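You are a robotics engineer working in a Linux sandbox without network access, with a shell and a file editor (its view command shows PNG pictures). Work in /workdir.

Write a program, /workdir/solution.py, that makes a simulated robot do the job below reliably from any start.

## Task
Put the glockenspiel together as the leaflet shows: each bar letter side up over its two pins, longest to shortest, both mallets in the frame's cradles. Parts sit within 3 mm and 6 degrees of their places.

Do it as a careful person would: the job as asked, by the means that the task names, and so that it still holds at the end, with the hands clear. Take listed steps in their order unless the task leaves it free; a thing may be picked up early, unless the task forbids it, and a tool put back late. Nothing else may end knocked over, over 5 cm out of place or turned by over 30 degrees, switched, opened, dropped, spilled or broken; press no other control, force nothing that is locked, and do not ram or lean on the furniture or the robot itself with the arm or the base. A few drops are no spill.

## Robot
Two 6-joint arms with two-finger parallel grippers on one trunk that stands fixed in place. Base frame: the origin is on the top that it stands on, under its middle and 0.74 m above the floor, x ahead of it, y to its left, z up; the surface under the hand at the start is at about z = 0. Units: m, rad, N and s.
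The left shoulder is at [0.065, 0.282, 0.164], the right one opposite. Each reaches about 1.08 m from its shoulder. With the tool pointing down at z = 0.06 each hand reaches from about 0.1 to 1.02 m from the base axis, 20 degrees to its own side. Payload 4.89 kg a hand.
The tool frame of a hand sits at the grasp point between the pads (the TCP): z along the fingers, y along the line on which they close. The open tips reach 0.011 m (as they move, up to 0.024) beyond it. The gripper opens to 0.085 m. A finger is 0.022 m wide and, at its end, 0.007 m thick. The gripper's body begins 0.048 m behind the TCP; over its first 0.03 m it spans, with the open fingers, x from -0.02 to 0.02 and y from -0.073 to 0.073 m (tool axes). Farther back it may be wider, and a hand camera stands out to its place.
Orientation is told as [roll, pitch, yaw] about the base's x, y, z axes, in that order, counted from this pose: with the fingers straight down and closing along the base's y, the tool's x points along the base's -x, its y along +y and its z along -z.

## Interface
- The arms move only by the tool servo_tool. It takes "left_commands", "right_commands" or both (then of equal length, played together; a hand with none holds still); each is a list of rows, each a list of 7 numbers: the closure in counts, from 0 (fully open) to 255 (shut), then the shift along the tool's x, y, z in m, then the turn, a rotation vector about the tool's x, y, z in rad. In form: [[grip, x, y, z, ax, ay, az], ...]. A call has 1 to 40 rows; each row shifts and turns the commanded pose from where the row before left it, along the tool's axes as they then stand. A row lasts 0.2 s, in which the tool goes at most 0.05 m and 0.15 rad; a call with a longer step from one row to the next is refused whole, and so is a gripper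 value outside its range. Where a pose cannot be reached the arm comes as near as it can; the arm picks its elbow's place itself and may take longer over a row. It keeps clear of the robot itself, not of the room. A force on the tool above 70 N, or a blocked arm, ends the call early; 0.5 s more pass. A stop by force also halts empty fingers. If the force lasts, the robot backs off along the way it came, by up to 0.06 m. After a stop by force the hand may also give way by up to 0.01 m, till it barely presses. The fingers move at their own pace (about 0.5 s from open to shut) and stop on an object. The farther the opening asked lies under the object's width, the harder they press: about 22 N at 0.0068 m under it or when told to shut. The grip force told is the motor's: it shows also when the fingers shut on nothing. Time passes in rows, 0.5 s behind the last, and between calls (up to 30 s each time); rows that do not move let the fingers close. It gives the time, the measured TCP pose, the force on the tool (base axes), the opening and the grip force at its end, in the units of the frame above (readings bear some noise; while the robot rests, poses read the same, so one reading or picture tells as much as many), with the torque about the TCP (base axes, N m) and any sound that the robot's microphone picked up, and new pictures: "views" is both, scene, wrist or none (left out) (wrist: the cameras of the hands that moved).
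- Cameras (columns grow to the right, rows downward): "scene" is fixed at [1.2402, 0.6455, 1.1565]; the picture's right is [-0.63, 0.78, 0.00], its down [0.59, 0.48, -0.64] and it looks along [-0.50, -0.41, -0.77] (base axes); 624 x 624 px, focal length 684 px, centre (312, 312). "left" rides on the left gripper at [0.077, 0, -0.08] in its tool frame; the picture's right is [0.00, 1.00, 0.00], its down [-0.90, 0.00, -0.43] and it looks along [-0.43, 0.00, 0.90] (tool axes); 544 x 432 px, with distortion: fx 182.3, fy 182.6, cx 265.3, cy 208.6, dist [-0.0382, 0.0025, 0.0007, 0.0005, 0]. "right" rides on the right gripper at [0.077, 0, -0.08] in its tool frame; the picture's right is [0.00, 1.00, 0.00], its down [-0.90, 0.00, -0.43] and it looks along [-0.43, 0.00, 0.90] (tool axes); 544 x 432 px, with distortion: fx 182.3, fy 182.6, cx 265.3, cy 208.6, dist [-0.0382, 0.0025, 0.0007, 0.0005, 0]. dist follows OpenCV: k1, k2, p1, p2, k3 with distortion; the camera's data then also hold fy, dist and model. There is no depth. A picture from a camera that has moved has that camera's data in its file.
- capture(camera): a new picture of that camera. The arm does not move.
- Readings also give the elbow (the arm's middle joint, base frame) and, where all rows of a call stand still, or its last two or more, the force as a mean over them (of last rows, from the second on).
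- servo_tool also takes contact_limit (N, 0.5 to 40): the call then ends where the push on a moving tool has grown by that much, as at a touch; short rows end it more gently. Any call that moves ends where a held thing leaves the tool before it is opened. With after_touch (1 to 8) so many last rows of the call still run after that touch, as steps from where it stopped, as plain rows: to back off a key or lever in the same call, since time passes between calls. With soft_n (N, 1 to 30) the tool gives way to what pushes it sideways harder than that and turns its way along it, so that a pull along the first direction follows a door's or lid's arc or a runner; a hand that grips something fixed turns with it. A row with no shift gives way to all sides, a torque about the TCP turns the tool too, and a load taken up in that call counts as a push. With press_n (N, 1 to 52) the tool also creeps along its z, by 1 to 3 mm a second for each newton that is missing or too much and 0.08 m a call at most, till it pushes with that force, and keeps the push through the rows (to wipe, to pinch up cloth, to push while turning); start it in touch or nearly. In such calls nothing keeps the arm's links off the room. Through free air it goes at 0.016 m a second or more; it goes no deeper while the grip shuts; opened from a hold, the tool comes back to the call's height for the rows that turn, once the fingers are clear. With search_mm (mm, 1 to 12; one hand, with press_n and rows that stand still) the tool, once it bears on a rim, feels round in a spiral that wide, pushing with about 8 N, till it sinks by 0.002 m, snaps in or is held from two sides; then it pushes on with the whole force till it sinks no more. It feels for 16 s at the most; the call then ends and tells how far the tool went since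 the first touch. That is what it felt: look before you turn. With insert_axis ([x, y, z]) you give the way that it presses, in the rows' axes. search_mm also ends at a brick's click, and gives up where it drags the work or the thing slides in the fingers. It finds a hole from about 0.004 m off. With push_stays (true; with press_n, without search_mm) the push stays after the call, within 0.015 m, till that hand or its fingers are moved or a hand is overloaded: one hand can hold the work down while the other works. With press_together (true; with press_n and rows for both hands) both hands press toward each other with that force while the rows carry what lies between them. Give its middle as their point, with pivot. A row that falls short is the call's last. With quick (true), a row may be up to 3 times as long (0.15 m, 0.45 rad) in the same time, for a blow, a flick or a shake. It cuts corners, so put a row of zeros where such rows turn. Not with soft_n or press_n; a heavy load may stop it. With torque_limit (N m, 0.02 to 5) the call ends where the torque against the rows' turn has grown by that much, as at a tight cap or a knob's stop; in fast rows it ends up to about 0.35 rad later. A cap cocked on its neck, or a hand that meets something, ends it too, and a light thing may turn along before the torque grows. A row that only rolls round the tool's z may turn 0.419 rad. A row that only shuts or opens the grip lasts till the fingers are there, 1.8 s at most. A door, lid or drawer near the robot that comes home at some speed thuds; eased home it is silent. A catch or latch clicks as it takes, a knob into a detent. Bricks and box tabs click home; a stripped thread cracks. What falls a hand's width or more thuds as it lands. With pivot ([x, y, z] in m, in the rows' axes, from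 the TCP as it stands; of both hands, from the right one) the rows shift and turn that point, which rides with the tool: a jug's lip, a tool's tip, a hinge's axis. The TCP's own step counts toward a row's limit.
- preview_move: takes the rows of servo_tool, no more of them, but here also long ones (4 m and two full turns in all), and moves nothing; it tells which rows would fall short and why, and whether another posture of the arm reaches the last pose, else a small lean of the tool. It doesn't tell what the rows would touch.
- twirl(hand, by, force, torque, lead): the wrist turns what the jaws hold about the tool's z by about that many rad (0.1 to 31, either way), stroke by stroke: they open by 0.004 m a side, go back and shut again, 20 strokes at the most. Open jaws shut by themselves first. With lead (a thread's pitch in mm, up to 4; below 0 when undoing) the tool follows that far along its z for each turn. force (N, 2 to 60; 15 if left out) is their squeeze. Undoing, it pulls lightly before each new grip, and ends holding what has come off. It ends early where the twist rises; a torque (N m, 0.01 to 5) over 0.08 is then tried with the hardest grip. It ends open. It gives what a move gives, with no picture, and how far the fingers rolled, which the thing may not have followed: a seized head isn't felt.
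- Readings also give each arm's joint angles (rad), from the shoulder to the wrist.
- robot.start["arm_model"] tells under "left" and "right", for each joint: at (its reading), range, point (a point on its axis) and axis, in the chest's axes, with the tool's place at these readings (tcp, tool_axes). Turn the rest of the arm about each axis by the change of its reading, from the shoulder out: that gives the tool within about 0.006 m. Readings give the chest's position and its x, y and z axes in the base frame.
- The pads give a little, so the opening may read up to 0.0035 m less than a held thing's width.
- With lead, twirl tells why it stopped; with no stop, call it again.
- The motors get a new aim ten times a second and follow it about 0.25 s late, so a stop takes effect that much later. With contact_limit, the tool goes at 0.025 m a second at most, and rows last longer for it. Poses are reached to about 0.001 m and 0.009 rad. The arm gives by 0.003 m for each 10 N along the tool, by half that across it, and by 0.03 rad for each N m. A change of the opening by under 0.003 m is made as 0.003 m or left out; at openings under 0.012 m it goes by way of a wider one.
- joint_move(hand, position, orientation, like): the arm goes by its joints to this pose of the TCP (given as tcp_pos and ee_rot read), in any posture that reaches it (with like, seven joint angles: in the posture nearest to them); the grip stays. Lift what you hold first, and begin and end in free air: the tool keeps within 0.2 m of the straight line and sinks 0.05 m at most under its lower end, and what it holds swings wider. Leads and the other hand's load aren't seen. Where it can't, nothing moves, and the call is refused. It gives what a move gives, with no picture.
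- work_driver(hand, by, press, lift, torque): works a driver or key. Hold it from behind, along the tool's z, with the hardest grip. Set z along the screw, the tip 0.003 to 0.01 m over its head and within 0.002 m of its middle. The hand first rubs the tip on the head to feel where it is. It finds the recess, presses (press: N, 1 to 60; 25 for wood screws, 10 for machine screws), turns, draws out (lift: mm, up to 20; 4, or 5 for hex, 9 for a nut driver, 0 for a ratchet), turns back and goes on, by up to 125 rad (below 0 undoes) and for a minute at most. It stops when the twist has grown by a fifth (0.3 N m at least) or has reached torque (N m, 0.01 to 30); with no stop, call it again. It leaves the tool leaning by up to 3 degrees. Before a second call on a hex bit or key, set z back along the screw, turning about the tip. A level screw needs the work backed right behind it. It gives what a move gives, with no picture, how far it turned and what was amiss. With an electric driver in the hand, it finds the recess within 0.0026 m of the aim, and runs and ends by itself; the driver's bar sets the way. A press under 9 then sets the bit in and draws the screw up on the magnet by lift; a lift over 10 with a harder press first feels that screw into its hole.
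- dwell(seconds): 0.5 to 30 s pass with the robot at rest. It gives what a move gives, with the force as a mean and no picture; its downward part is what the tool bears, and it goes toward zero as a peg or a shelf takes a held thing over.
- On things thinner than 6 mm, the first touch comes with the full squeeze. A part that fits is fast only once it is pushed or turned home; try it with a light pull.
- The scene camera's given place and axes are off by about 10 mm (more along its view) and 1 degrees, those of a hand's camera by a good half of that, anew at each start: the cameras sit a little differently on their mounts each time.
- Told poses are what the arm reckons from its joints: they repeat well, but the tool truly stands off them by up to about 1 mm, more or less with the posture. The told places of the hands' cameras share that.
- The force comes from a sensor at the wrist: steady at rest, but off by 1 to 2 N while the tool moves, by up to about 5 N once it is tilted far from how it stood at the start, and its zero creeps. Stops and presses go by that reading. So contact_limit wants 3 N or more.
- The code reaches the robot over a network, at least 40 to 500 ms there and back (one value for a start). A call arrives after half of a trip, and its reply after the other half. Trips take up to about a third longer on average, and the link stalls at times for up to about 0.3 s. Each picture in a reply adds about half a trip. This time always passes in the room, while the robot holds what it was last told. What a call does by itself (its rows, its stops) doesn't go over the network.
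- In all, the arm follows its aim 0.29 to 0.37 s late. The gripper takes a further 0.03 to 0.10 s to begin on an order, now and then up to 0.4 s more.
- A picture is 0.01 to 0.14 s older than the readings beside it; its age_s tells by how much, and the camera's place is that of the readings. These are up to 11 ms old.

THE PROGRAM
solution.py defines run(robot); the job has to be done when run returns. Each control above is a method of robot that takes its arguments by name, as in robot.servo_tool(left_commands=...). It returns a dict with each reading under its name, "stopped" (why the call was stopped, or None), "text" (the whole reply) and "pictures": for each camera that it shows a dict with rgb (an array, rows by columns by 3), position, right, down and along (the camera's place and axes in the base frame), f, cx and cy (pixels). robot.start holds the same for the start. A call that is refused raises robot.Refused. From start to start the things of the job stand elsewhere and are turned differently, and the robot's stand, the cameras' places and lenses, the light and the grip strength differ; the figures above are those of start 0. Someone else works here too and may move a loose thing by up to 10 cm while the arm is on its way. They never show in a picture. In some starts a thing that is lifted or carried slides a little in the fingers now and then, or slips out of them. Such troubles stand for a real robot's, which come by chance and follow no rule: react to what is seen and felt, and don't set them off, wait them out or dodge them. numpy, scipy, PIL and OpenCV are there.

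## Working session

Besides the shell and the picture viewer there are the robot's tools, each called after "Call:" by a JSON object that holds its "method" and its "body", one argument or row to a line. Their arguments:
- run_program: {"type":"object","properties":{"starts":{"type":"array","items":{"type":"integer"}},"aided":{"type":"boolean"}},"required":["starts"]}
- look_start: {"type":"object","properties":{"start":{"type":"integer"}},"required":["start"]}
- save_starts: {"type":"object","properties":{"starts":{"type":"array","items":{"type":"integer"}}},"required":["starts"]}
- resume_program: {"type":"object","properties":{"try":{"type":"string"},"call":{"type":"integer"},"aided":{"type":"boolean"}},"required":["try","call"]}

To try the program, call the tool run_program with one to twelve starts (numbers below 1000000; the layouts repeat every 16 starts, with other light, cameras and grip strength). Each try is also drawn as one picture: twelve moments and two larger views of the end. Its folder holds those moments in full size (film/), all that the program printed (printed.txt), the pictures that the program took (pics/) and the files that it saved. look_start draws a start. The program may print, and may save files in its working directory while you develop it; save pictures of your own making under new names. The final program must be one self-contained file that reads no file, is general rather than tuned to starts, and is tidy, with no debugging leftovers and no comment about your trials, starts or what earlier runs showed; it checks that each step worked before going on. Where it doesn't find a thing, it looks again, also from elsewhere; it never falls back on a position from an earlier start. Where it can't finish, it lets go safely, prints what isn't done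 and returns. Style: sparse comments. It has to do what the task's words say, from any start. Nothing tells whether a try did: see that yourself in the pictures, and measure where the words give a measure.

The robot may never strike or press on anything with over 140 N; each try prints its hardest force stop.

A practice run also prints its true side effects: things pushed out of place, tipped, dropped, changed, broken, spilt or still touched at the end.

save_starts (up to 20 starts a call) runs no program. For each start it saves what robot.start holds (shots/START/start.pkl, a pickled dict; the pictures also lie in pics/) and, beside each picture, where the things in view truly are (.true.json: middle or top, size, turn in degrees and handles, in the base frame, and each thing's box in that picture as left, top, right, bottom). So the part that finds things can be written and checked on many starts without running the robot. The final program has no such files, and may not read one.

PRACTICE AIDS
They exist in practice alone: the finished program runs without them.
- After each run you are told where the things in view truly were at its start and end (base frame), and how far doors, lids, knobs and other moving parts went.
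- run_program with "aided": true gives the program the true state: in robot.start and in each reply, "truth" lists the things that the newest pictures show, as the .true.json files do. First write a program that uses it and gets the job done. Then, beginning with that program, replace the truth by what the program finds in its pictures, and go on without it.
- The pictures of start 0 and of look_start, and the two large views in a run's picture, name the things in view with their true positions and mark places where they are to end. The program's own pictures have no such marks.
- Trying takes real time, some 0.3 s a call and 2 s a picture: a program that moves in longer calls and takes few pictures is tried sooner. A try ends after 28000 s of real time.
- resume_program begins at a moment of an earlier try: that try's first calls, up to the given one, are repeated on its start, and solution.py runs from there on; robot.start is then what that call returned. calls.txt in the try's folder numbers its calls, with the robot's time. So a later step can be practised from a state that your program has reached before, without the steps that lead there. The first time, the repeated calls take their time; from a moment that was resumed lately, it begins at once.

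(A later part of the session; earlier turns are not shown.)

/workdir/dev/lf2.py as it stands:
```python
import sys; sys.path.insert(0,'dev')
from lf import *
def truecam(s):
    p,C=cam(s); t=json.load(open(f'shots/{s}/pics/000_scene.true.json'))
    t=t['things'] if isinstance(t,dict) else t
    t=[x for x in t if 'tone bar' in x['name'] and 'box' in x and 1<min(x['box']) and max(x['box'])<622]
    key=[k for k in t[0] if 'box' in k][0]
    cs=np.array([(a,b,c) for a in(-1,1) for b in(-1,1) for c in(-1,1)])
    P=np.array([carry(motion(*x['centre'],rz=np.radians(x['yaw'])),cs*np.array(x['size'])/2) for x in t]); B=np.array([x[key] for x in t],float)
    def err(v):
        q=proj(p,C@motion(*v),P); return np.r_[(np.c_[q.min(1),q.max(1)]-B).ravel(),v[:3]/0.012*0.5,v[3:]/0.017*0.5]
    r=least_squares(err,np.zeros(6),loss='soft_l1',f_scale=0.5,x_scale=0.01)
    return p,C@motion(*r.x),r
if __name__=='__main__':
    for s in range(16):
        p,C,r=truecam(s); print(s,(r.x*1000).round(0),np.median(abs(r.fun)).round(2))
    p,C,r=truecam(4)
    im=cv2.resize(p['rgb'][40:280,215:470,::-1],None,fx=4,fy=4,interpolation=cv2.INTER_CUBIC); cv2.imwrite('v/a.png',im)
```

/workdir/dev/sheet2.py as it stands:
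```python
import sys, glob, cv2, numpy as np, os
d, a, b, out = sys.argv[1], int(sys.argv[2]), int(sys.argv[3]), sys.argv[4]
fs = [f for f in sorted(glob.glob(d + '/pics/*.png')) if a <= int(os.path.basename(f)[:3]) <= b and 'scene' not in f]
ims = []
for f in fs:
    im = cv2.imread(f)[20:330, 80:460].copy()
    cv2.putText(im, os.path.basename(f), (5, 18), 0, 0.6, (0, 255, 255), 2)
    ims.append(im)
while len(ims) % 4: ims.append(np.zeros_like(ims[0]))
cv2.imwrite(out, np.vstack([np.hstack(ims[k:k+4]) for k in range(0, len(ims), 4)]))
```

View /workdir/v/s84a.png

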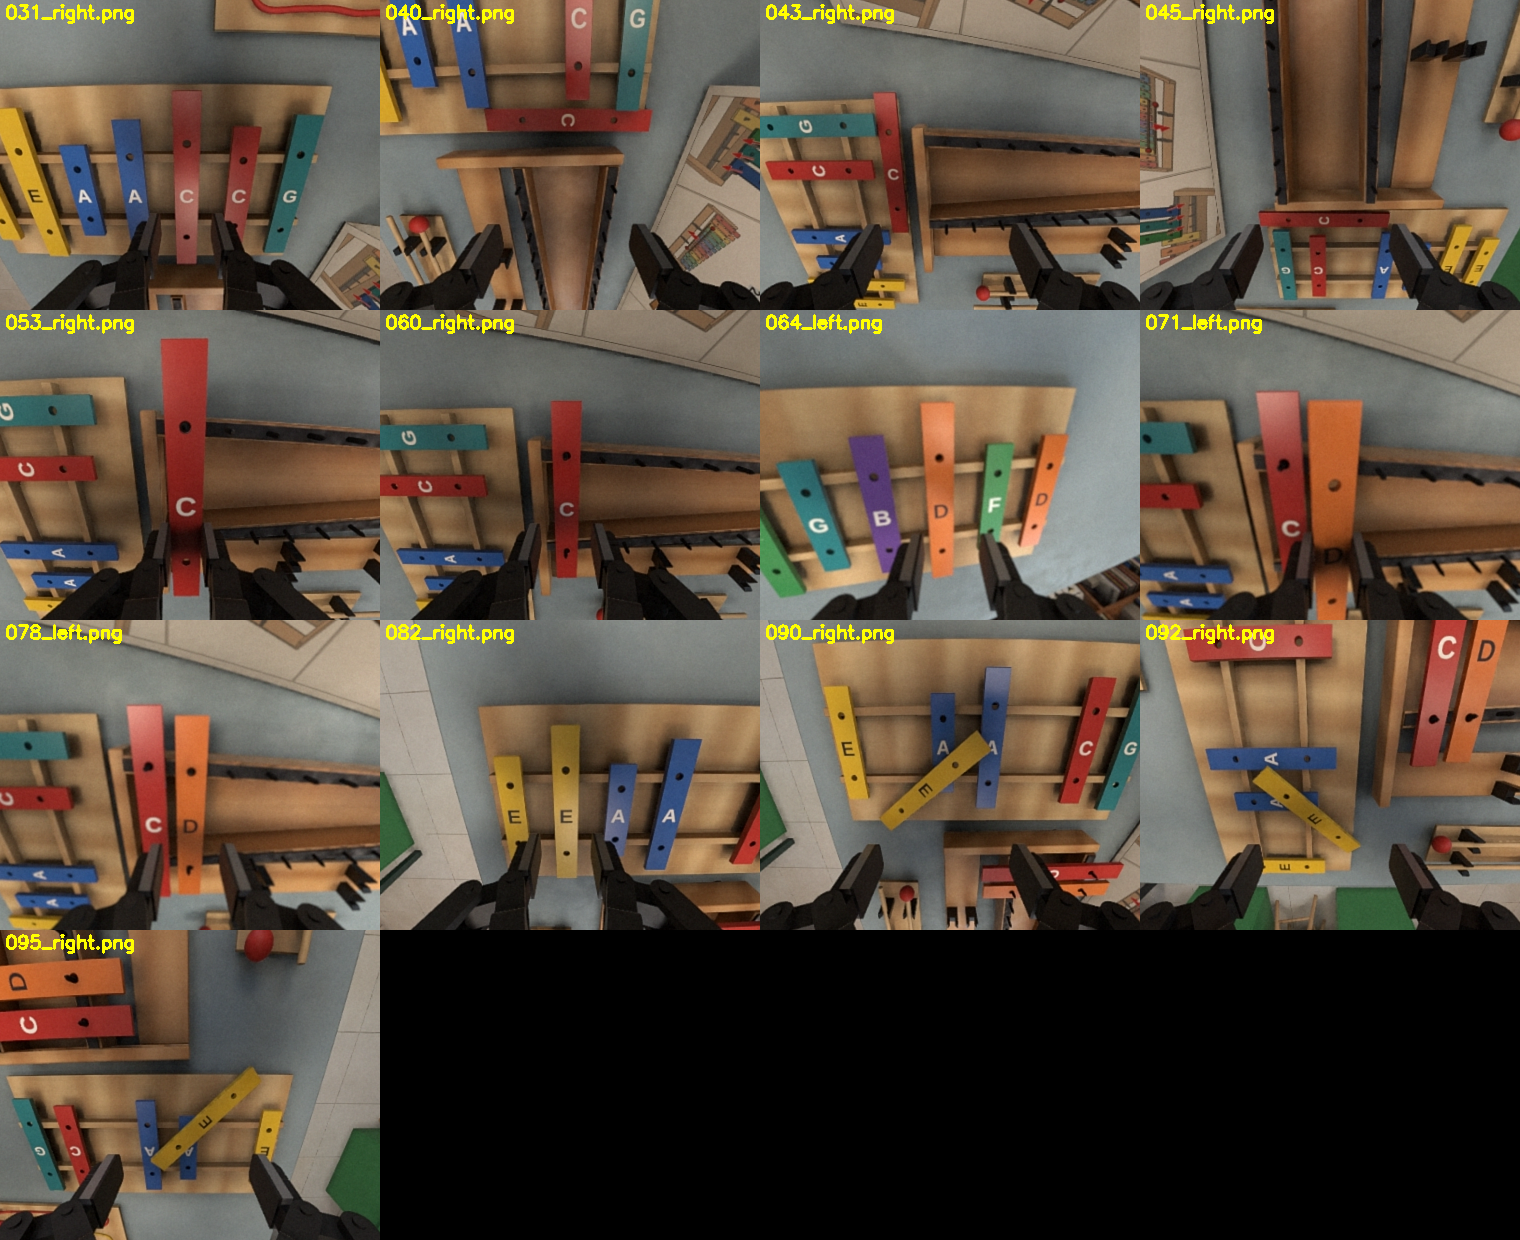

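View /workdir/v/s84b.png

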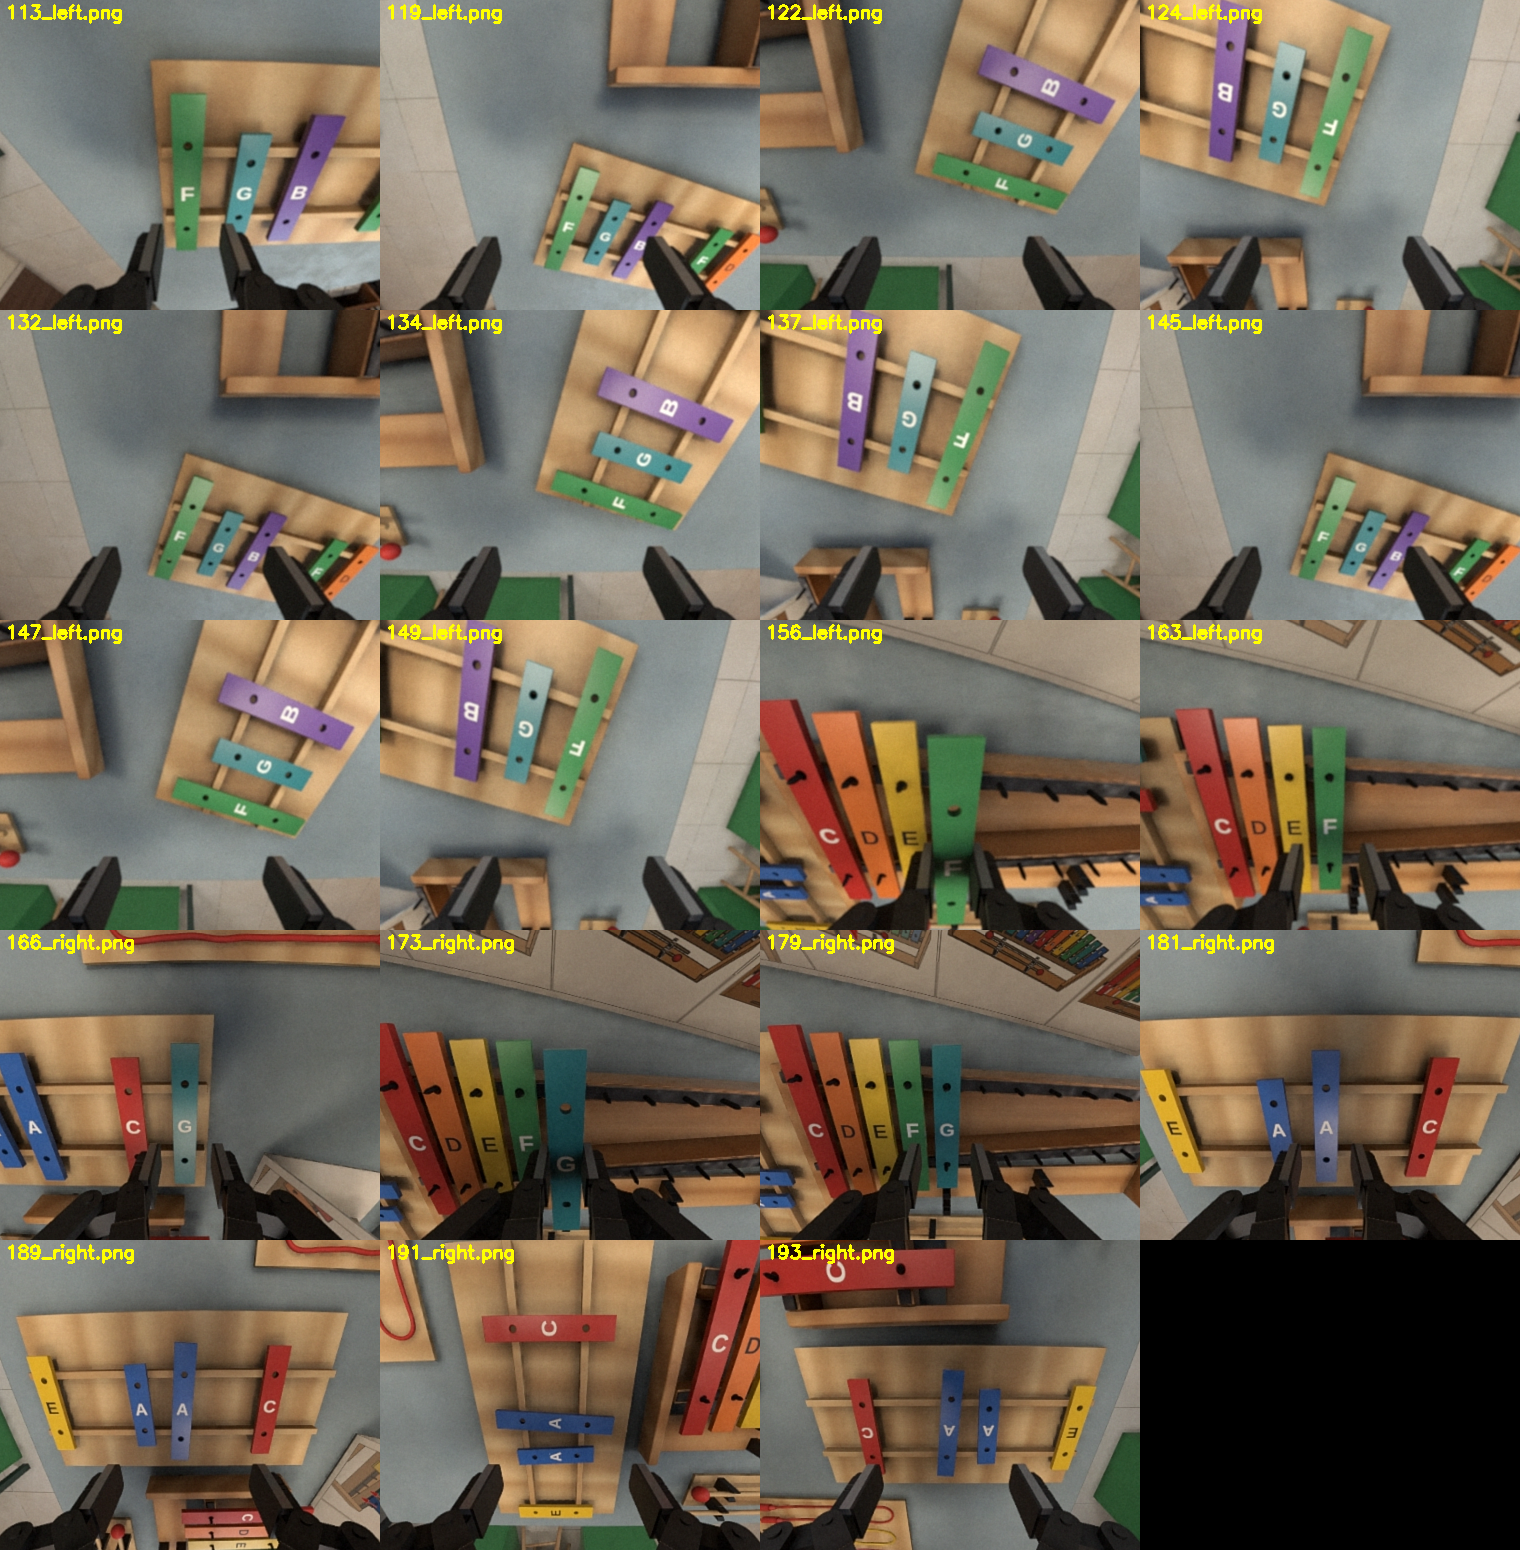

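View /workdir/v/s82.png

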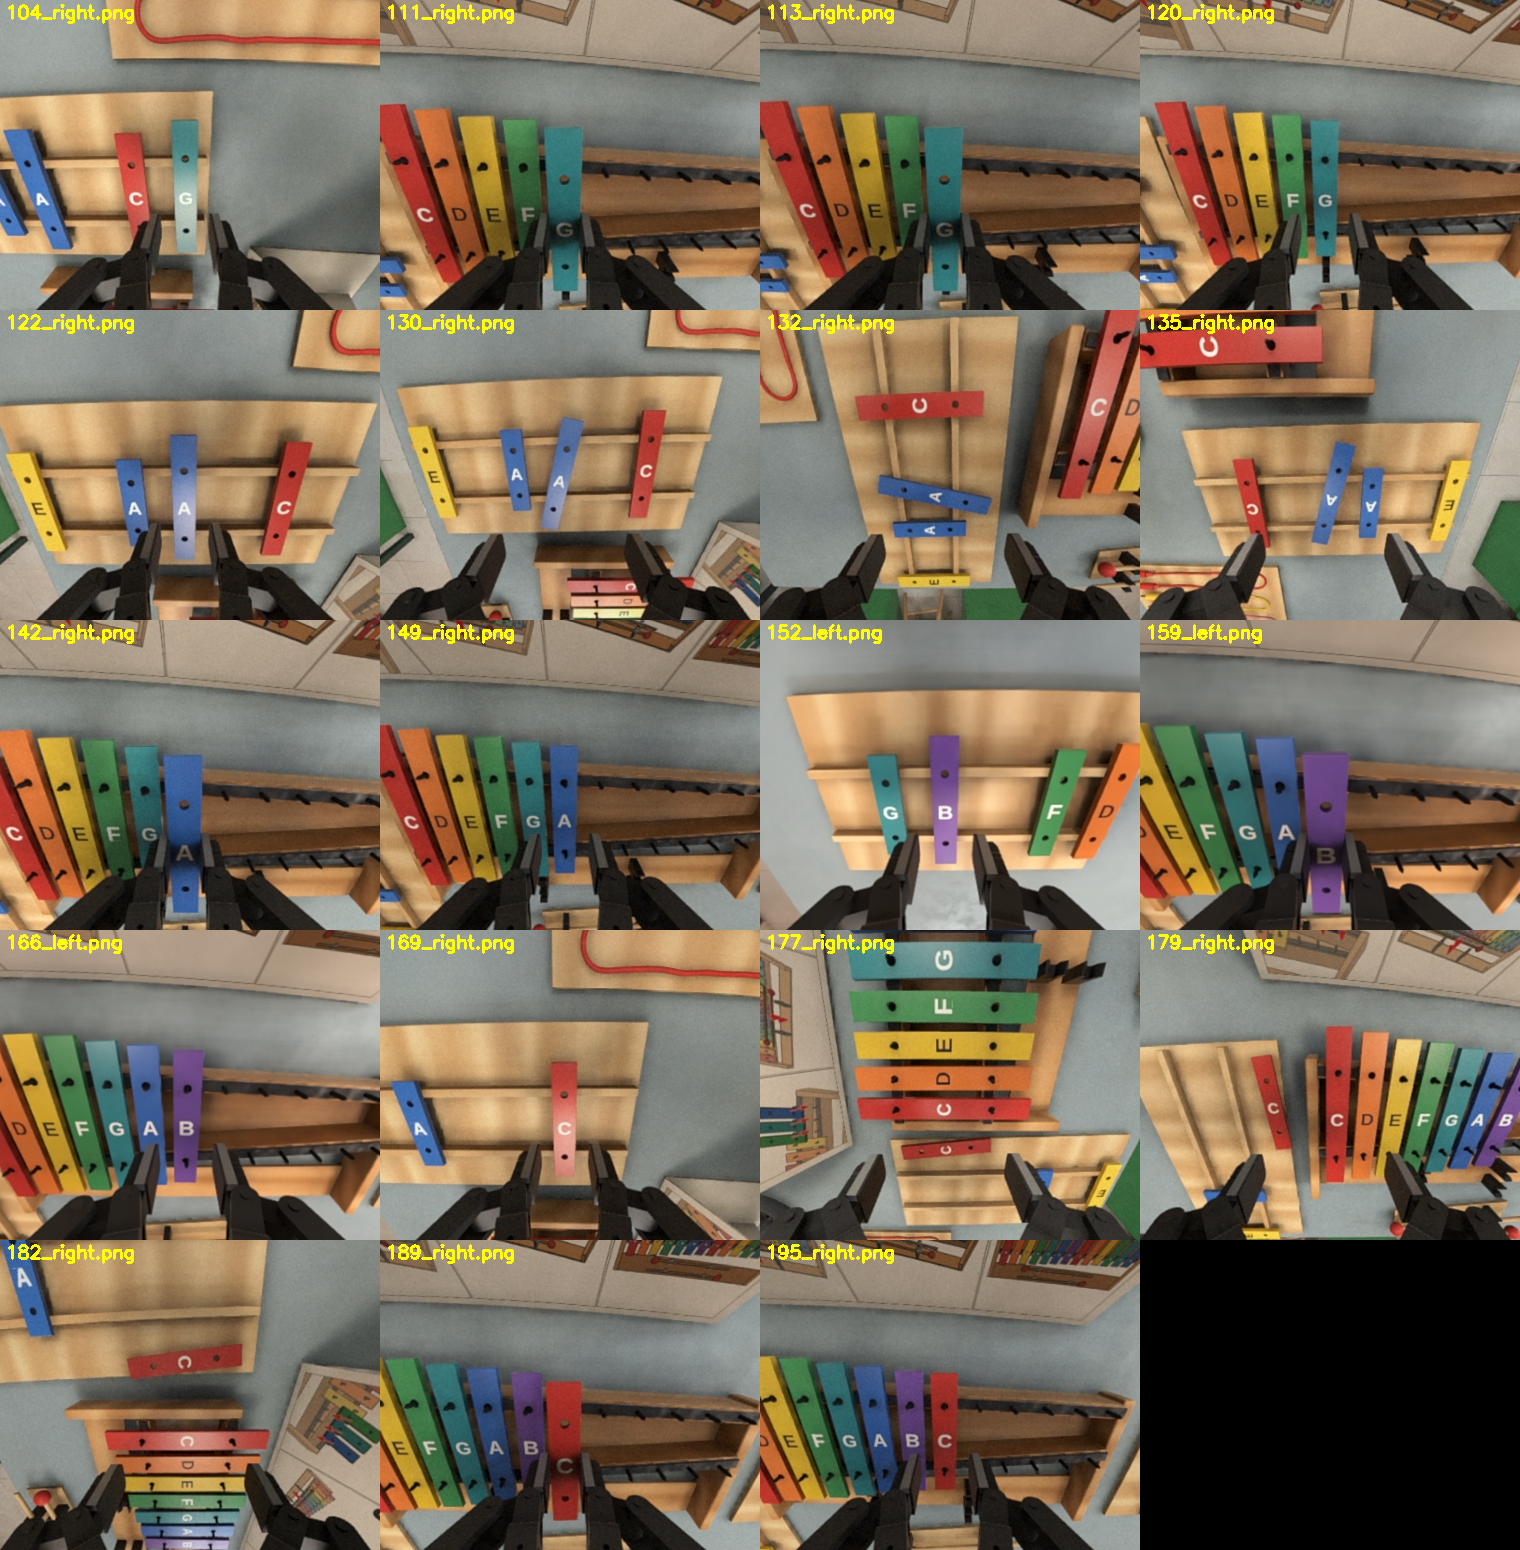

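Call:
{"method": "run_program", "body": {
  "starts": [88,89,90,91,92,93]
}}

```text
start 88: the program ran to its end; ended at 625 s after 270 calls; force stops 0; side effects: none; picture: runs/041_start88/film.png
truly, at the start (base frame, m): glockenspiel frame middle [0.458, 0.046, 0.031], turned 91.0 degrees; long red tone bar middle [0.459, -0.287, 0.023], turned 175.0 degrees; long yellow tone bar middle [0.602, -0.299, 0.023], turned 175.0 degrees; long green tone bar middle [0.522, 0.378, 0.023], turned 173.0 degrees; long teal tone bar middle [0.363, -0.279, 0.023], turned 175.0 degrees; long blue tone bar middle [0.507, -0.291, 0.023], turned 175.0 degrees; long purple tone bar middle [0.426, 0.39, 0.023], turned 173.0 degrees; short red tone bar middle [0.411, -0.283, 0.023], turned 175.0 degrees; short orange tone bar middle [0.283, 0.407, 0.023], turned 173.0 degrees; short yellow tone bar middle [0.65, -0.303, 0.023], turned 175.0 degrees; short teal tone bar middle [0.474, 0.384, 0.023], turned 173.0 degrees; short blue tone bar middle [0.554, -0.295, 0.023], turned 175.0 degrees; red-headed mallet middle [0.652, 0.017, 0.031], turned 87.0 degrees; red-headed mallet middle [0.615, 0.019, 0.031], turned -93.0 degrees; mallet rest middle [0.633, 0.018, 0.02], turned 87.0 degrees; bar rack middle [0.507, -0.291, 0.01], turned 85.0 degrees
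truly, at the end (base frame, m): glockenspiel frame middle [0.458, 0.046, 0.031], turned 91.0 degrees; long red tone bar middle [0.424, -0.134, 0.048], turned 91.0 degrees; long orange tone bar middle [0.424, -0.104, 0.048], turned 91.0 degrees; long yellow tone bar middle [0.422, -0.075, 0.048], turned 90.0 degrees; long green tone bar middle [0.423, -0.044, 0.048], turned 90.0 degrees; long teal tone bar middle [0.421, -0.015, 0.048], turned 91.0 degrees; long blue tone bar middle [0.421, 0.015, 0.048], turned 91.0 degrees; long purple tone bar middle [0.421, 0.045, 0.048], turned 91.0 degrees; short red tone bar middle [0.421, 0.075, 0.048], turned 91.0 degrees; short orange tone bar middle [0.419, 0.106, 0.048], turned 89.0 degrees; short yellow tone bar middle [0.42, 0.135, 0.048], turned 91.0 degrees; short green tone bar middle [0.419, 0.165, 0.048], turned 91.0 degrees; short teal tone bar middle [0.419, 0.196, 0.048], turned 89.0 degrees; short blue tone bar middle [0.419, 0.226, 0.048], turned 91.0 degrees; red-headed mallet middle [0.543, 0.047, 0.032], turned 91.0 degrees; red-headed mallet middle [0.512, 0.047, 0.032], turned -89.0 degrees
The glockenspiel is together.

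start 89: the program ran to its end; ended at 628 s after 284 calls; force stops 0; side effects: none; picture: runs/041_start89/film.png
truly, at the start (base frame, m): glockenspiel frame middle [0.434, 0.077, 0.031], turned 85.0 degrees; long red tone bar middle [0.397, -0.268, 0.023], turned 179.0 degrees; long orange tone bar middle [0.358, 0.459, 0.023], turned -174.0 degrees; long yellow tone bar middle [0.541, -0.27, 0.023], turned 179.0 degrees; long green tone bar middle [0.501, 0.473, 0.023], turned -174.0 degrees; long teal tone bar middle [0.301, -0.267, 0.023], turned 179.0 degrees; long blue tone bar middle [0.445, -0.269, 0.023], turned 179.0 degrees; long purple tone bar middle [0.405, 0.464, 0.023], turned -174.0 degrees; short red tone bar middle [0.349, -0.267, 0.023], turned 179.0 degrees; short orange tone bar middle [0.262, 0.449, 0.023], turned -174.0 degrees; short yellow tone bar middle [0.589, -0.271, 0.023], turned 179.0 degrees; short green tone bar middle [0.31, 0.454, 0.023], turned -174.0 degrees; short teal tone bar middle [0.453, 0.468, 0.023], turned -174.0 degrees; short blue tone bar middle [0.493, -0.27, 0.023], turned 179.0 degrees; red-headed mallet middle [0.651, 0.086, 0.031], turned 85.0 degrees; red-headed mallet middle [0.614, 0.089, 0.031], turned -95.0 degrees
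truly, at the end (base frame, m): glockenspiel frame middle [0.434, 0.077, 0.031], turned 85.0 degrees; long red tone bar middle [0.381, -0.101, 0.048], turned 85.0 degrees; long orange tone bar middle [0.384, -0.069, 0.048], turned 85.0 degrees; long yellow tone bar middle [0.387, -0.041, 0.048], turned 86.0 degrees; long green tone bar middle [0.389, -0.009, 0.048], turned 85.0 degrees; long teal tone bar middle [0.392, 0.02, 0.048], turned 85.0 degrees; long blue tone bar middle [0.394, 0.049, 0.048], turned 85.0 degrees; long purple tone bar middle [0.396, 0.079, 0.048], turned 85.0 degrees; short red tone bar middle [0.4, 0.11, 0.048], turned 85.0 degrees; short orange tone bar middle [0.402, 0.14, 0.048], turned 86.0 degrees; short yellow tone bar middle [0.405, 0.169, 0.048], turned 85.0 degrees; short green tone bar middle [0.406, 0.198, 0.048], turned 85.0 degrees; short teal tone bar middle [0.41, 0.229, 0.048], turned 86.0 degrees; short blue tone bar middle [0.412, 0.259, 0.048], turned 85.0 degrees; red-headed mallet middle [0.518, 0.07, 0.032], turned 85.0 degrees; red-headed mallet middle [0.487, 0.072, 0.032], turned -94.0 degrees
The glockenspiel is together.

start 90: the program ran to its end; ended at 589 s after 260 calls; force stops 0; side effects: none; picture: runs/041_start90/film.png
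truly, at the start (base frame, m): glockenspiel frame middle [0.45, -0.025, 0.031], turned 95.0 degrees; long red tone bar middle [0.415, -0.365, 0.023], turned 180.0 degrees; long orange tone bar middle [0.469, 0.377, 0.023], turned 162.0 degrees; long yellow tone bar middle [0.559, -0.366, 0.023], turned 180.0 degrees; long green tone bar middle [0.607, 0.333, 0.023], turned 162.0 degrees; long teal tone bar middle [0.319, -0.365, 0.023], turned 180.0 degrees; long blue tone bar middle [0.463, -0.366, 0.023], turned 180.0 degrees; long purple tone bar middle [0.515, 0.362, 0.023], turned 162.0 degrees; short red tone bar middle [0.367, -0.365, 0.023], turned 180.0 degrees; short orange tone bar middle [0.378, 0.406, 0.023], turned 162.0 degrees; short yellow tone bar middle [0.607, -0.367, 0.023], turned 180.0 degrees; short green tone bar middle [0.424, 0.392, 0.023], turned 162.0 degrees; short teal tone bar middle [0.561, 0.348, 0.023], turned 162.0 degrees; short blue tone bar middle [0.511, -0.366, 0.023], turned 180.0 degrees; red-headed mallet middle [0.653, -0.02, 0.031], turned 98.0 degrees; red-headed mallet middle [0.617, -0.025, 0.031], turned -82.0 degrees
truly, at the end (base frame, m): glockenspiel frame middle [0.45, -0.025, 0.031], turned 95.0 degrees; long red tone bar middle [0.428, -0.209, 0.048], turned 95.0 degrees; long orange tone bar middle [0.426, -0.177, 0.048], turned 94.0 degrees; long yellow tone bar middle [0.423, -0.148, 0.048], turned 95.0 degrees; long green tone bar middle [0.421, -0.117, 0.048], turned 95.0 degrees; long teal tone bar middle [0.419, -0.087, 0.048], turned 96.0 degrees; long blue tone bar middle [0.415, -0.058, 0.048], turned 95.0 degrees; long purple tone bar middle [0.413, -0.028, 0.048], turned 95.0 degrees; short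 red tone bar middle [0.411, 0.001, 0.048], turned 95.0 degrees; short orange tone bar middle [0.408, 0.031, 0.048], turned 95.0 degrees; short yellow tone bar middle [0.405, 0.062, 0.048], turned 94.0 degrees; short green tone bar middle [0.403, 0.092, 0.048], turned 95.0 degrees; short teal tone bar middle [0.401, 0.121, 0.048], turned 95.0 degrees; short blue tone bar middle [0.398, 0.15, 0.048], turned 95.0 degrees; red-headed mallet middle [0.535, -0.019, 0.032], turned 95.0 degrees; red-headed mallet middle [0.503, -0.021, 0.032], turned -85.0 degrees
The glockenspiel is together.

start 91: the program ran to its end; ended at 821 s after 314 calls; force stops 0; side effects: none; picture: runs/041_start91/film.png
truly, at the start (base frame, m): glockenspiel frame middle [0.441, 0.036, 0.031], turned 94.0 degrees; long red tone bar middle [0.365, -0.321, 0.023], turned 179.0 degrees; long orange tone bar middle [0.488, 0.406, 0.023], turned -174.0 degrees; long yellow tone bar middle [0.509, -0.323, 0.023], turned 179.0 degrees; long green tone bar middle [0.631, 0.421, 0.023], turned -174.0 degrees; long teal tone bar middle [0.269, -0.32, 0.023], turned 179.0 degrees; long blue tone bar middle [0.413, -0.322, 0.023], turned 179.0 degrees; long purple tone bar middle [0.536, 0.411, 0.023], turned -174.0 degrees; short red tone bar middle [0.317, -0.32, 0.023], turned 179.0 degrees; short orange tone bar middle [0.392, 0.397, 0.023], turned -174.0 degrees; short yellow tone bar middle [0.557, -0.323, 0.023], turned 179.0 degrees; short green tone bar middle [0.44, 0.401, 0.023], turned -174.0 degrees; short teal tone bar middle [0.583, 0.416, 0.023], turned -174.0 degrees; short blue tone bar middle [0.461, -0.322, 0.023], turned 179.0 degrees; red-headed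 mallet middle [0.637, -0.01, 0.031], turned 97.0 degrees; red-headed mallet middle [0.6, -0.014, 0.031], turned -83.0 degrees
truly, at the end (base frame, m): glockenspiel frame middle [0.441, 0.036, 0.031], turned 94.0 degrees; long red tone bar middle [0.417, -0.146, 0.048], turned 94.0 degrees; long orange tone bar middle [0.414, -0.116, 0.048], turned 95.0 degrees; long yellow tone bar middle [0.412, -0.087, 0.048], turned 94.0 degrees; long green tone bar middle [0.41, -0.056, 0.048], turned 94.0 degrees; long teal tone bar middle [0.408, -0.027, 0.048], turned 93.0 degrees; long blue tone bar middle [0.406, 0.004, 0.048], turned 94.0 degrees; long purple tone bar middle [0.405, 0.033, 0.048], turned 94.0 degrees; short red tone bar middle [0.402, 0.063, 0.048], turned 95.0 degrees; short orange tone bar middle [0.4, 0.093, 0.048], turned 95.0 degrees; short yellow tone bar middle [0.398, 0.123, 0.048], turned 94.0 degrees; short green tone bar middle [0.396, 0.153, 0.048], turned 94.0 degrees; short teal tone bar middle [0.394, 0.183, 0.048], turned 95.0 degrees; short blue tone bar middle [0.392, 0.212, 0.048], turned 94.0 degrees; red-headed mallet middle [0.526, 0.042, 0.032], turned 94.0 degrees; red-headed mallet middle [0.495, 0.04, 0.032], turned -86.0 degrees
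The glockenspiel is together.

start 92: the program ran to its end; ended at 585 s after 260 calls; force stops 0; side effects: none; picture: runs/041_start92/film.png
truly, at the start (base frame, m): glockenspiel frame middle [0.464, 0.073, 0.031], turned 91.0 degrees; long red tone bar middle [0.417, -0.269, 0.023], turned 180.0 degrees; long orange tone bar middle [0.369, 0.463, 0.023], turned -163.0 degrees; long yellow tone bar middle [0.561, -0.269, 0.023], turned 180.0 degrees; long green tone bar middle [0.506, 0.505, 0.023], turned -163.0 degrees; long teal tone bar middle [0.321, -0.269, 0.023], turned 180.0 degrees; long blue tone bar middle [0.465, -0.269, 0.023], turned 180.0 degrees; long purple tone bar middle [0.414, 0.477, 0.023], turned -163.0 degrees; short red tone bar middle [0.369, -0.269, 0.023], turned 180.0 degrees; short orange tone bar middle [0.277, 0.435, 0.023], turned -163.0 degrees; short yellow tone bar middle [0.609, -0.269, 0.023], turned 180.0 degrees; short green tone bar middle [0.323, 0.449, 0.023], turned -163.0 degrees; short teal tone bar middle [0.46, 0.491, 0.023], turned -163.0 degrees; short blue tone bar middle [0.513, -0.269, 0.023], turned 180.0 degrees; red-headed mallet middle [0.653, 0.049, 0.031], turned 99.0 degrees; red-headed mallet middle [0.617, 0.044, 0.031], turned -81.0 degrees
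truly, at the end (base frame, m): glockenspiel frame middle [0.464, 0.073, 0.031], turned 91.0 degrees; long red tone bar middle [0.429, -0.106, 0.048], turned 91.0 degrees; long orange tone bar middle [0.429, -0.077, 0.048], turned 91.0 degrees; long yellow tone bar middle [0.429, -0.047, 0.048], turned 90.0 degrees; long green tone bar middle [0.428, -0.018, 0.048], turned 92.0 degrees; long teal tone bar middle [0.428, 0.013, 0.048], turned 91.0 degrees; long blue tone bar middle [0.428, 0.043, 0.048], turned 91.0 degrees; long purple tone bar middle [0.427, 0.073, 0.048], turned 89.0 degrees; short red tone bar middle [0.427, 0.103, 0.048], turned 91.0 degrees; short orange tone bar middle [0.426, 0.133, 0.048], turned 92.0 degrees; short yellow tone bar middle [0.427, 0.162, 0.048], turned 91.0 degrees; short green tone bar middle [0.424, 0.193, 0.048], turned 91.0 degrees; short teal tone bar middle [0.424, 0.223, 0.048], turned 91.0 degrees; short blue tone bar middle [0.425, 0.253, 0.048], turned 90.0 degrees; red-headed mallet middle [0.549, 0.075, 0.032], turned 91.0 degrees; red-headed mallet middle [0.518, 0.075, 0.032], turned -89.0 degrees
The glockenspiel is together.

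start 93: the program ran to its end; ended at 572 s after 264 calls; force stops 0; side effects: none; picture: runs/041_start93/film.png
truly, at the start (base frame, m): glockenspiel frame middle [0.447, -0.056, 0.031], turned 90.0 degrees; long red tone bar middle [0.432, -0.399, 0.023], turned -180.0 degrees; long orange tone bar middle [0.422, 0.299, 0.023], turned 179.0 degrees; long yellow tone bar middle [0.576, -0.399, 0.023], turned -180.0 degrees; long green tone bar middle [0.566, 0.297, 0.023], turned 179.0 degrees; long teal tone bar middle [0.336, -0.399, 0.023], turned -180.0 degrees; long blue tone bar middle [0.48, -0.399, 0.023], turned -180.0 degrees; long purple tone bar middle [0.47, 0.298, 0.023], turned 179.0 degrees; short red tone bar middle [0.384, -0.399, 0.023], turned -180.0 degrees; short orange tone bar middle [0.326, 0.3, 0.023], turned 179.0 degrees; short yellow tone bar middle [0.624, -0.399, 0.023], turned -180.0 degrees; short green tone bar middle [0.374, 0.299, 0.023], turned 179.0 degrees; short teal tone bar middle [0.518, 0.297, 0.023], turned 179.0 degrees; short blue tone bar middle [0.528, -0.399, 0.023], turned -180.0 degrees; red-headed mallet middle [0.639, -0.088, 0.031], turned 95.0 degrees; red-headed mallet middle [0.603, -0.092, 0.031], turned -85.0 degrees
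truly, at the end (base frame, m): glockenspiel frame middle [0.447, -0.056, 0.031], turned 90.0 degrees; long red tone bar middle [0.41, -0.236, 0.048], turned 91.0 degrees; long orange tone bar middle [0.41, -0.205, 0.048], turned 90.0 degrees; long yellow tone bar middle [0.41, -0.176, 0.048], turned 90.0 degrees; long green tone bar middle [0.411, -0.146, 0.048], turned 90.0 degrees; long teal tone bar middle [0.411, -0.116, 0.048], turned 90.0 degrees; long blue tone bar middle [0.411, -0.086, 0.048], turned 90.0 degrees; long purple tone bar middle [0.411, -0.057, 0.048], turned 90.0 degrees; short red tone bar middle [0.411, -0.025, 0.048], turned 90.0 degrees; short orange tone bar middle [0.412, 0.003, 0.048], turned 90.0 degrees; short yellow tone bar middle [0.412, 0.033, 0.048], turned 90.0 degrees; short green tone bar middle [0.411, 0.064, 0.048], turned 90.0 degrees; short teal tone bar middle [0.412, 0.092, 0.048], turned 90.0 degrees; short blue tone bar middle [0.412, 0.123, 0.048], turned 90.0 degrees; red-headed mallet middle [0.533, -0.057, 0.032], turned 89.0 degrees; red-headed mallet middle [0.501, -0.057, 0.032], turned -90.0 degrees
The glockenspiel is together.
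```

```bash
cd /workdir && python dev/lf4.py runs/041_start{88,89,90,91,92,93} 2>&1 | tail -6
cat > dev/endchk.py <<'EOF'
import numpy as np
D = {
82: "449 15 89|410 -165 90|410 -134 90|411 -105 89|411 -75 89|411 -45 90|411 -16 89|412 16 88|413 46 89|412 75 89|414 106 89|414 135 88|414 165 91|415 195 89|533 15 89|503 15 -91",
83: "449 -12 90|413 -192 90|414 -162 90|413 -132 91|413 -102 90|412 -73 91|413 -42 91|412 -12 90|412 18 90|411 48 91|411 78 90|411 108 90|410 138 90|410 168 90|534 -12 91|502 -12 -89",
84: "438 115 91|403 -64 91|404 -34 91|404 -5 91|403 24 92|402 55 91|402 85 91|402 115 91|401 144 91|400 174 91|400 204 92|399 235 92|399 265 92|399 293 91|523 117 91|492 117 -89",
85: "444 23 89|404 -156 89|405 -126 89|405 -96 89|406 -66 89|406 -36 89|407 -7 89|406 25 89|407 54 89|408 83 88|409 113 89|409 143 89|410 173 89|411 203 89|528 21 89|498 22 -91",
86: "458 70 88|415 -108 88|416 -79 88|417 -50 88|419 -20 89|419 12 88|420 41 88|421 70 88|421 101 88|423 130 88|424 161 87|425 191 90|427 220 87|427 252 88|542 66 88|512 68 -92",
87: "434 126 96|418 -57 96|414 -27 95|411 3 97|408 32 97|405 62 98|401 91 96|397 122 96|395 152 96|390 181 98|388 212 96|383 242 96|381 270 96|378 301 99|518 135 96|488 132 -84",
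88: "458 46 91|424 -134 91|424 -104 91|422 -75 90|423 -44 90|421 -15 91|421 15 91|421 45 91|421 75 91|419 106 89|420 135 91|419 165 91|419 196 89|419 226 91|543 47 91|512 47 -89",
89: "434 77 85|381 -101 85|384 -69 85|387 -41 86|389 -9 85|392 20 85|394 49 85|396 79 85|400 110 85|402 140 86|405 169 85|406 198 85|410 229 86|412 259 85|518 70 85|487 72 -94",
90: "450 -25 95|428 -209 95|426 -177 94|423 -148 95|421 -117 95|419 -87 96|415 -58 95|413 -28 95|411 1 95|408 31 95|405 62 94|403 92 95|401 121 95|398 150 95|535 -19 95|503 -21 -85",
91: "441 36 94|417 -146 94|414 -116 95|412 -87 94|410 -56 94|408 -27 93|406 4 94|405 33 94|402 63 95|400 93 95|398 123 94|396 153 94|394 183 95|392 212 94|526 42 94|495 40 -86",
92: "464 73 91|429 -106 91|429 -77 91|429 -47 90|428 -18 92|428 13 91|428 43 91|427 73 89|427 103 91|426 133 92|427 162 91|424 193 91|424 223 91|425 253 90|549 75 91|518 75 -89",
93: "447 -56 90|410 -236 91|410 -205 90|410 -176 90|411 -146 90|411 -116 90|411 -86 90|411 -57 90|411 -25 90|412 3 90|412 33 90|411 64 90|412 92 90|412 123 90|533 -57 89|501 -57 -90",
}
seat = np.array([(-36.8, 30 * (k - 6)) for k in range(13)] + [(-36.8 + 121.9, 0), (-36.8 + 90.9, 0)])
for s, t in D.items():
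    a = np.array([r.split() for r in t.split('|')], float)
    f, p = a[0], a[1:]
    best = None
    for y in np.arange(-0.5, 0.51, 0.05) + f[2] - 90:   # the frame's turn is told to whole degrees
        c, n = np.cos(np.radians(y)), np.sin(np.radians(y))
        e = np.linalg.norm(p[:, :2] - f[:2] - seat @ np.array([[c, n], [-n, c]]), axis=1)
        if best is None or (e ** 2).sum() < (best[0] ** 2).sum(): best = e, y
    ang = (p[:, 2] - 90 - best[1] - np.r_[np.zeros(14), 180] + 180) % 360 - 180
    print(s, 'worst mm %.1f  worst deg %.1f' % (best[0].max(), np.abs(ang).max()))
EOF
python dev/endchk.py
for s in 88 89 91 93 85 86; do echo == $s; ls runs/04[01]_start$s/pics | grep png | sed 's/.png//; s/_left/L/; s/_right/R/' | tr '\n' ' '; echo; done
```

```text
runs/041_start88 score 0.67 0.65 moved mm [7. 3.] turn 1.8
runs/041_start89 score 0.62 0.83 moved mm [31.  5.] turn -8.7
runs/041_start90 score 0.52 0.93 moved mm [-1. -0.] turn -0.0
runs/041_start91 score 0.63 0.85 moved mm [11. -0.] turn -3.0
runs/041_start92 score 0.28 0.53 moved mm [26. -2.] turn -6.1
runs/041_start93 score 0.56 0.75 moved mm [ 2. -0.] turn 1.1
82 worst mm 1.7  worst deg 1.7
83 worst mm 1.2  worst deg 0.5
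84 worst mm 1.9  worst deg 1.1
85 worst mm 1.8  worst deg 1.0
86 worst mm 1.6  worst deg 1.9
87 worst mm 1.3  worst deg 2.6
88 worst mm 1.4  worst deg 1.8
89 worst mm 2.2  worst deg 0.8
90 worst mm 1.6  worst deg 1.2
91 worst mm 1.0  worst deg 1.1
92 worst mm 1.7  worst deg 1.8
93 worst mm 2.4  worst deg 1.3
== 88
000L 000R 000_scene 003R 007R 009R 012R 016L 019L 021L 024L 028R 031R 039R 046R 051L 059L 066L 070R 077R 079R 082R 090R 096R 100L 107L 114L 118R 125R 131R 133R 140R 147R 151L 157L 164L 167R 174R 181R 184L 191L 197L 201R 207R 214R 217L 224L 230L 232L 239L 245L 249R 255R 262R 264R 266R 268R 275R 281R 283R 286R 288R 290R 292R 299R 305R 307R 309R 312R 
== 89
000L 000R 000_scene 003R 006R 008R 011R 015L 018L 020L 023L 027R 030R 038R 045R 049L 058L 065L 069R 077R 084R 088L 095L 101L 105R 112R 119R 121R 129R 132R 134R 141R 148R 151L 158L 165L 168R 175R 182R 185L 192L 198L 201R 208R 212R 219R 222L 229L 235L 237L 244L 250L 253R 260R 266R 268R 270R 273R 279R 286R 288R 290R 292R 294R 297R 303R 310R 312R 314R 316R 320L 323R 326L 
== 91
000L 000R 000_scene 003R 007R 010R 013R 017L 020L 023L 026L 030R 033R 042R 045R 047R 062R 064R 067R 076R 078R 081R 095R 097R 099R 106R 113R 117L 124L 130L 134R 140R 147R 150L 157L 164L 167R 174R 180R 182R 189R 195R 199L 205L 212L 215R 222R 228R 231L 238L 244L 247R 254R 260R 264L 270L 272L 278L 280L 287L 293L 296R 303R 309R 311R 313R 316R 322R 329R 331R 333R 335R 337R 339R 346R 352R 354R 356R 359R 
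== 93
000L 000R 000_scene 003R 006R 008R 011R 015L 018L 020L 023L 027R 030R 038R 040R 047R 051L 060L 067L 071R 079R 086R 089L 097L 103L 107R 114R 121R 123R 130R 137R 140L 147L 154L 158R 164R 171R 174L 181L 188L 191R 198R 204R 208L 214L 221L 223L 230L 236L 239R 246R 252R 254R 257R 259R 266R 268R 274R 276R 279R 281R 283R 285R 292R 298R 300R 302R 305R 
== 85
000L 000R 000_scene 003R 006R 008R 011R 015L 018L 020L 023L 027R 030R 038R 045R 049L 058L 065L 069R 077R 084R 088L 095L 101L 105R 112R 119R 121R 128R 135R 139L 146L 152L 156R 162R 169R 173L 179L 186L 189R 196R 202R 206L 212L 219L 221L 228L 234L 237R 244R 250R 254L 256L 258L 265L 271L 273L 275L 278L 280L 282L 289L 295L 297L 299L 302L 
== 86
000L 000R 000_scene 003R 006R 008R 011R 015L 018L 021L 024L 028R 031R 039R 046R 050L 058L 066L 070R 077R 084R 088L 095L 102L 106R 113R 119R 122R 129R 135R 139L 146L 152L 156R 162R 169R 172L 179L 186L 189R 196R 202R 205L 212L 218L 221L 227L 233L 237R 243R 250R 253L 255L 257L 264L 270L 272L 275L 277L 279L 281L 288L 294L 296L 298L 301L 
```

```bash
cd /workdir && python dev/sheet2.py runs/041_start91 33 113 v/s91.png; python dev/sheet2.py runs/041_start88 70 96 v/s88.png; python dev/sheet2.py runs/041_start89 121 148 v/s89a.png; python dev/sheet2.py runs/041_start89 266 326 v/s89b.png; python - <<'EOF'
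import cv2, numpy as np
cv2.imwrite('v/s8889.png', np.vstack([cv2.imread('v/s88.png'), cv2.imread('v/s89a.png')]))
EOF
```

```text
(no output)
```

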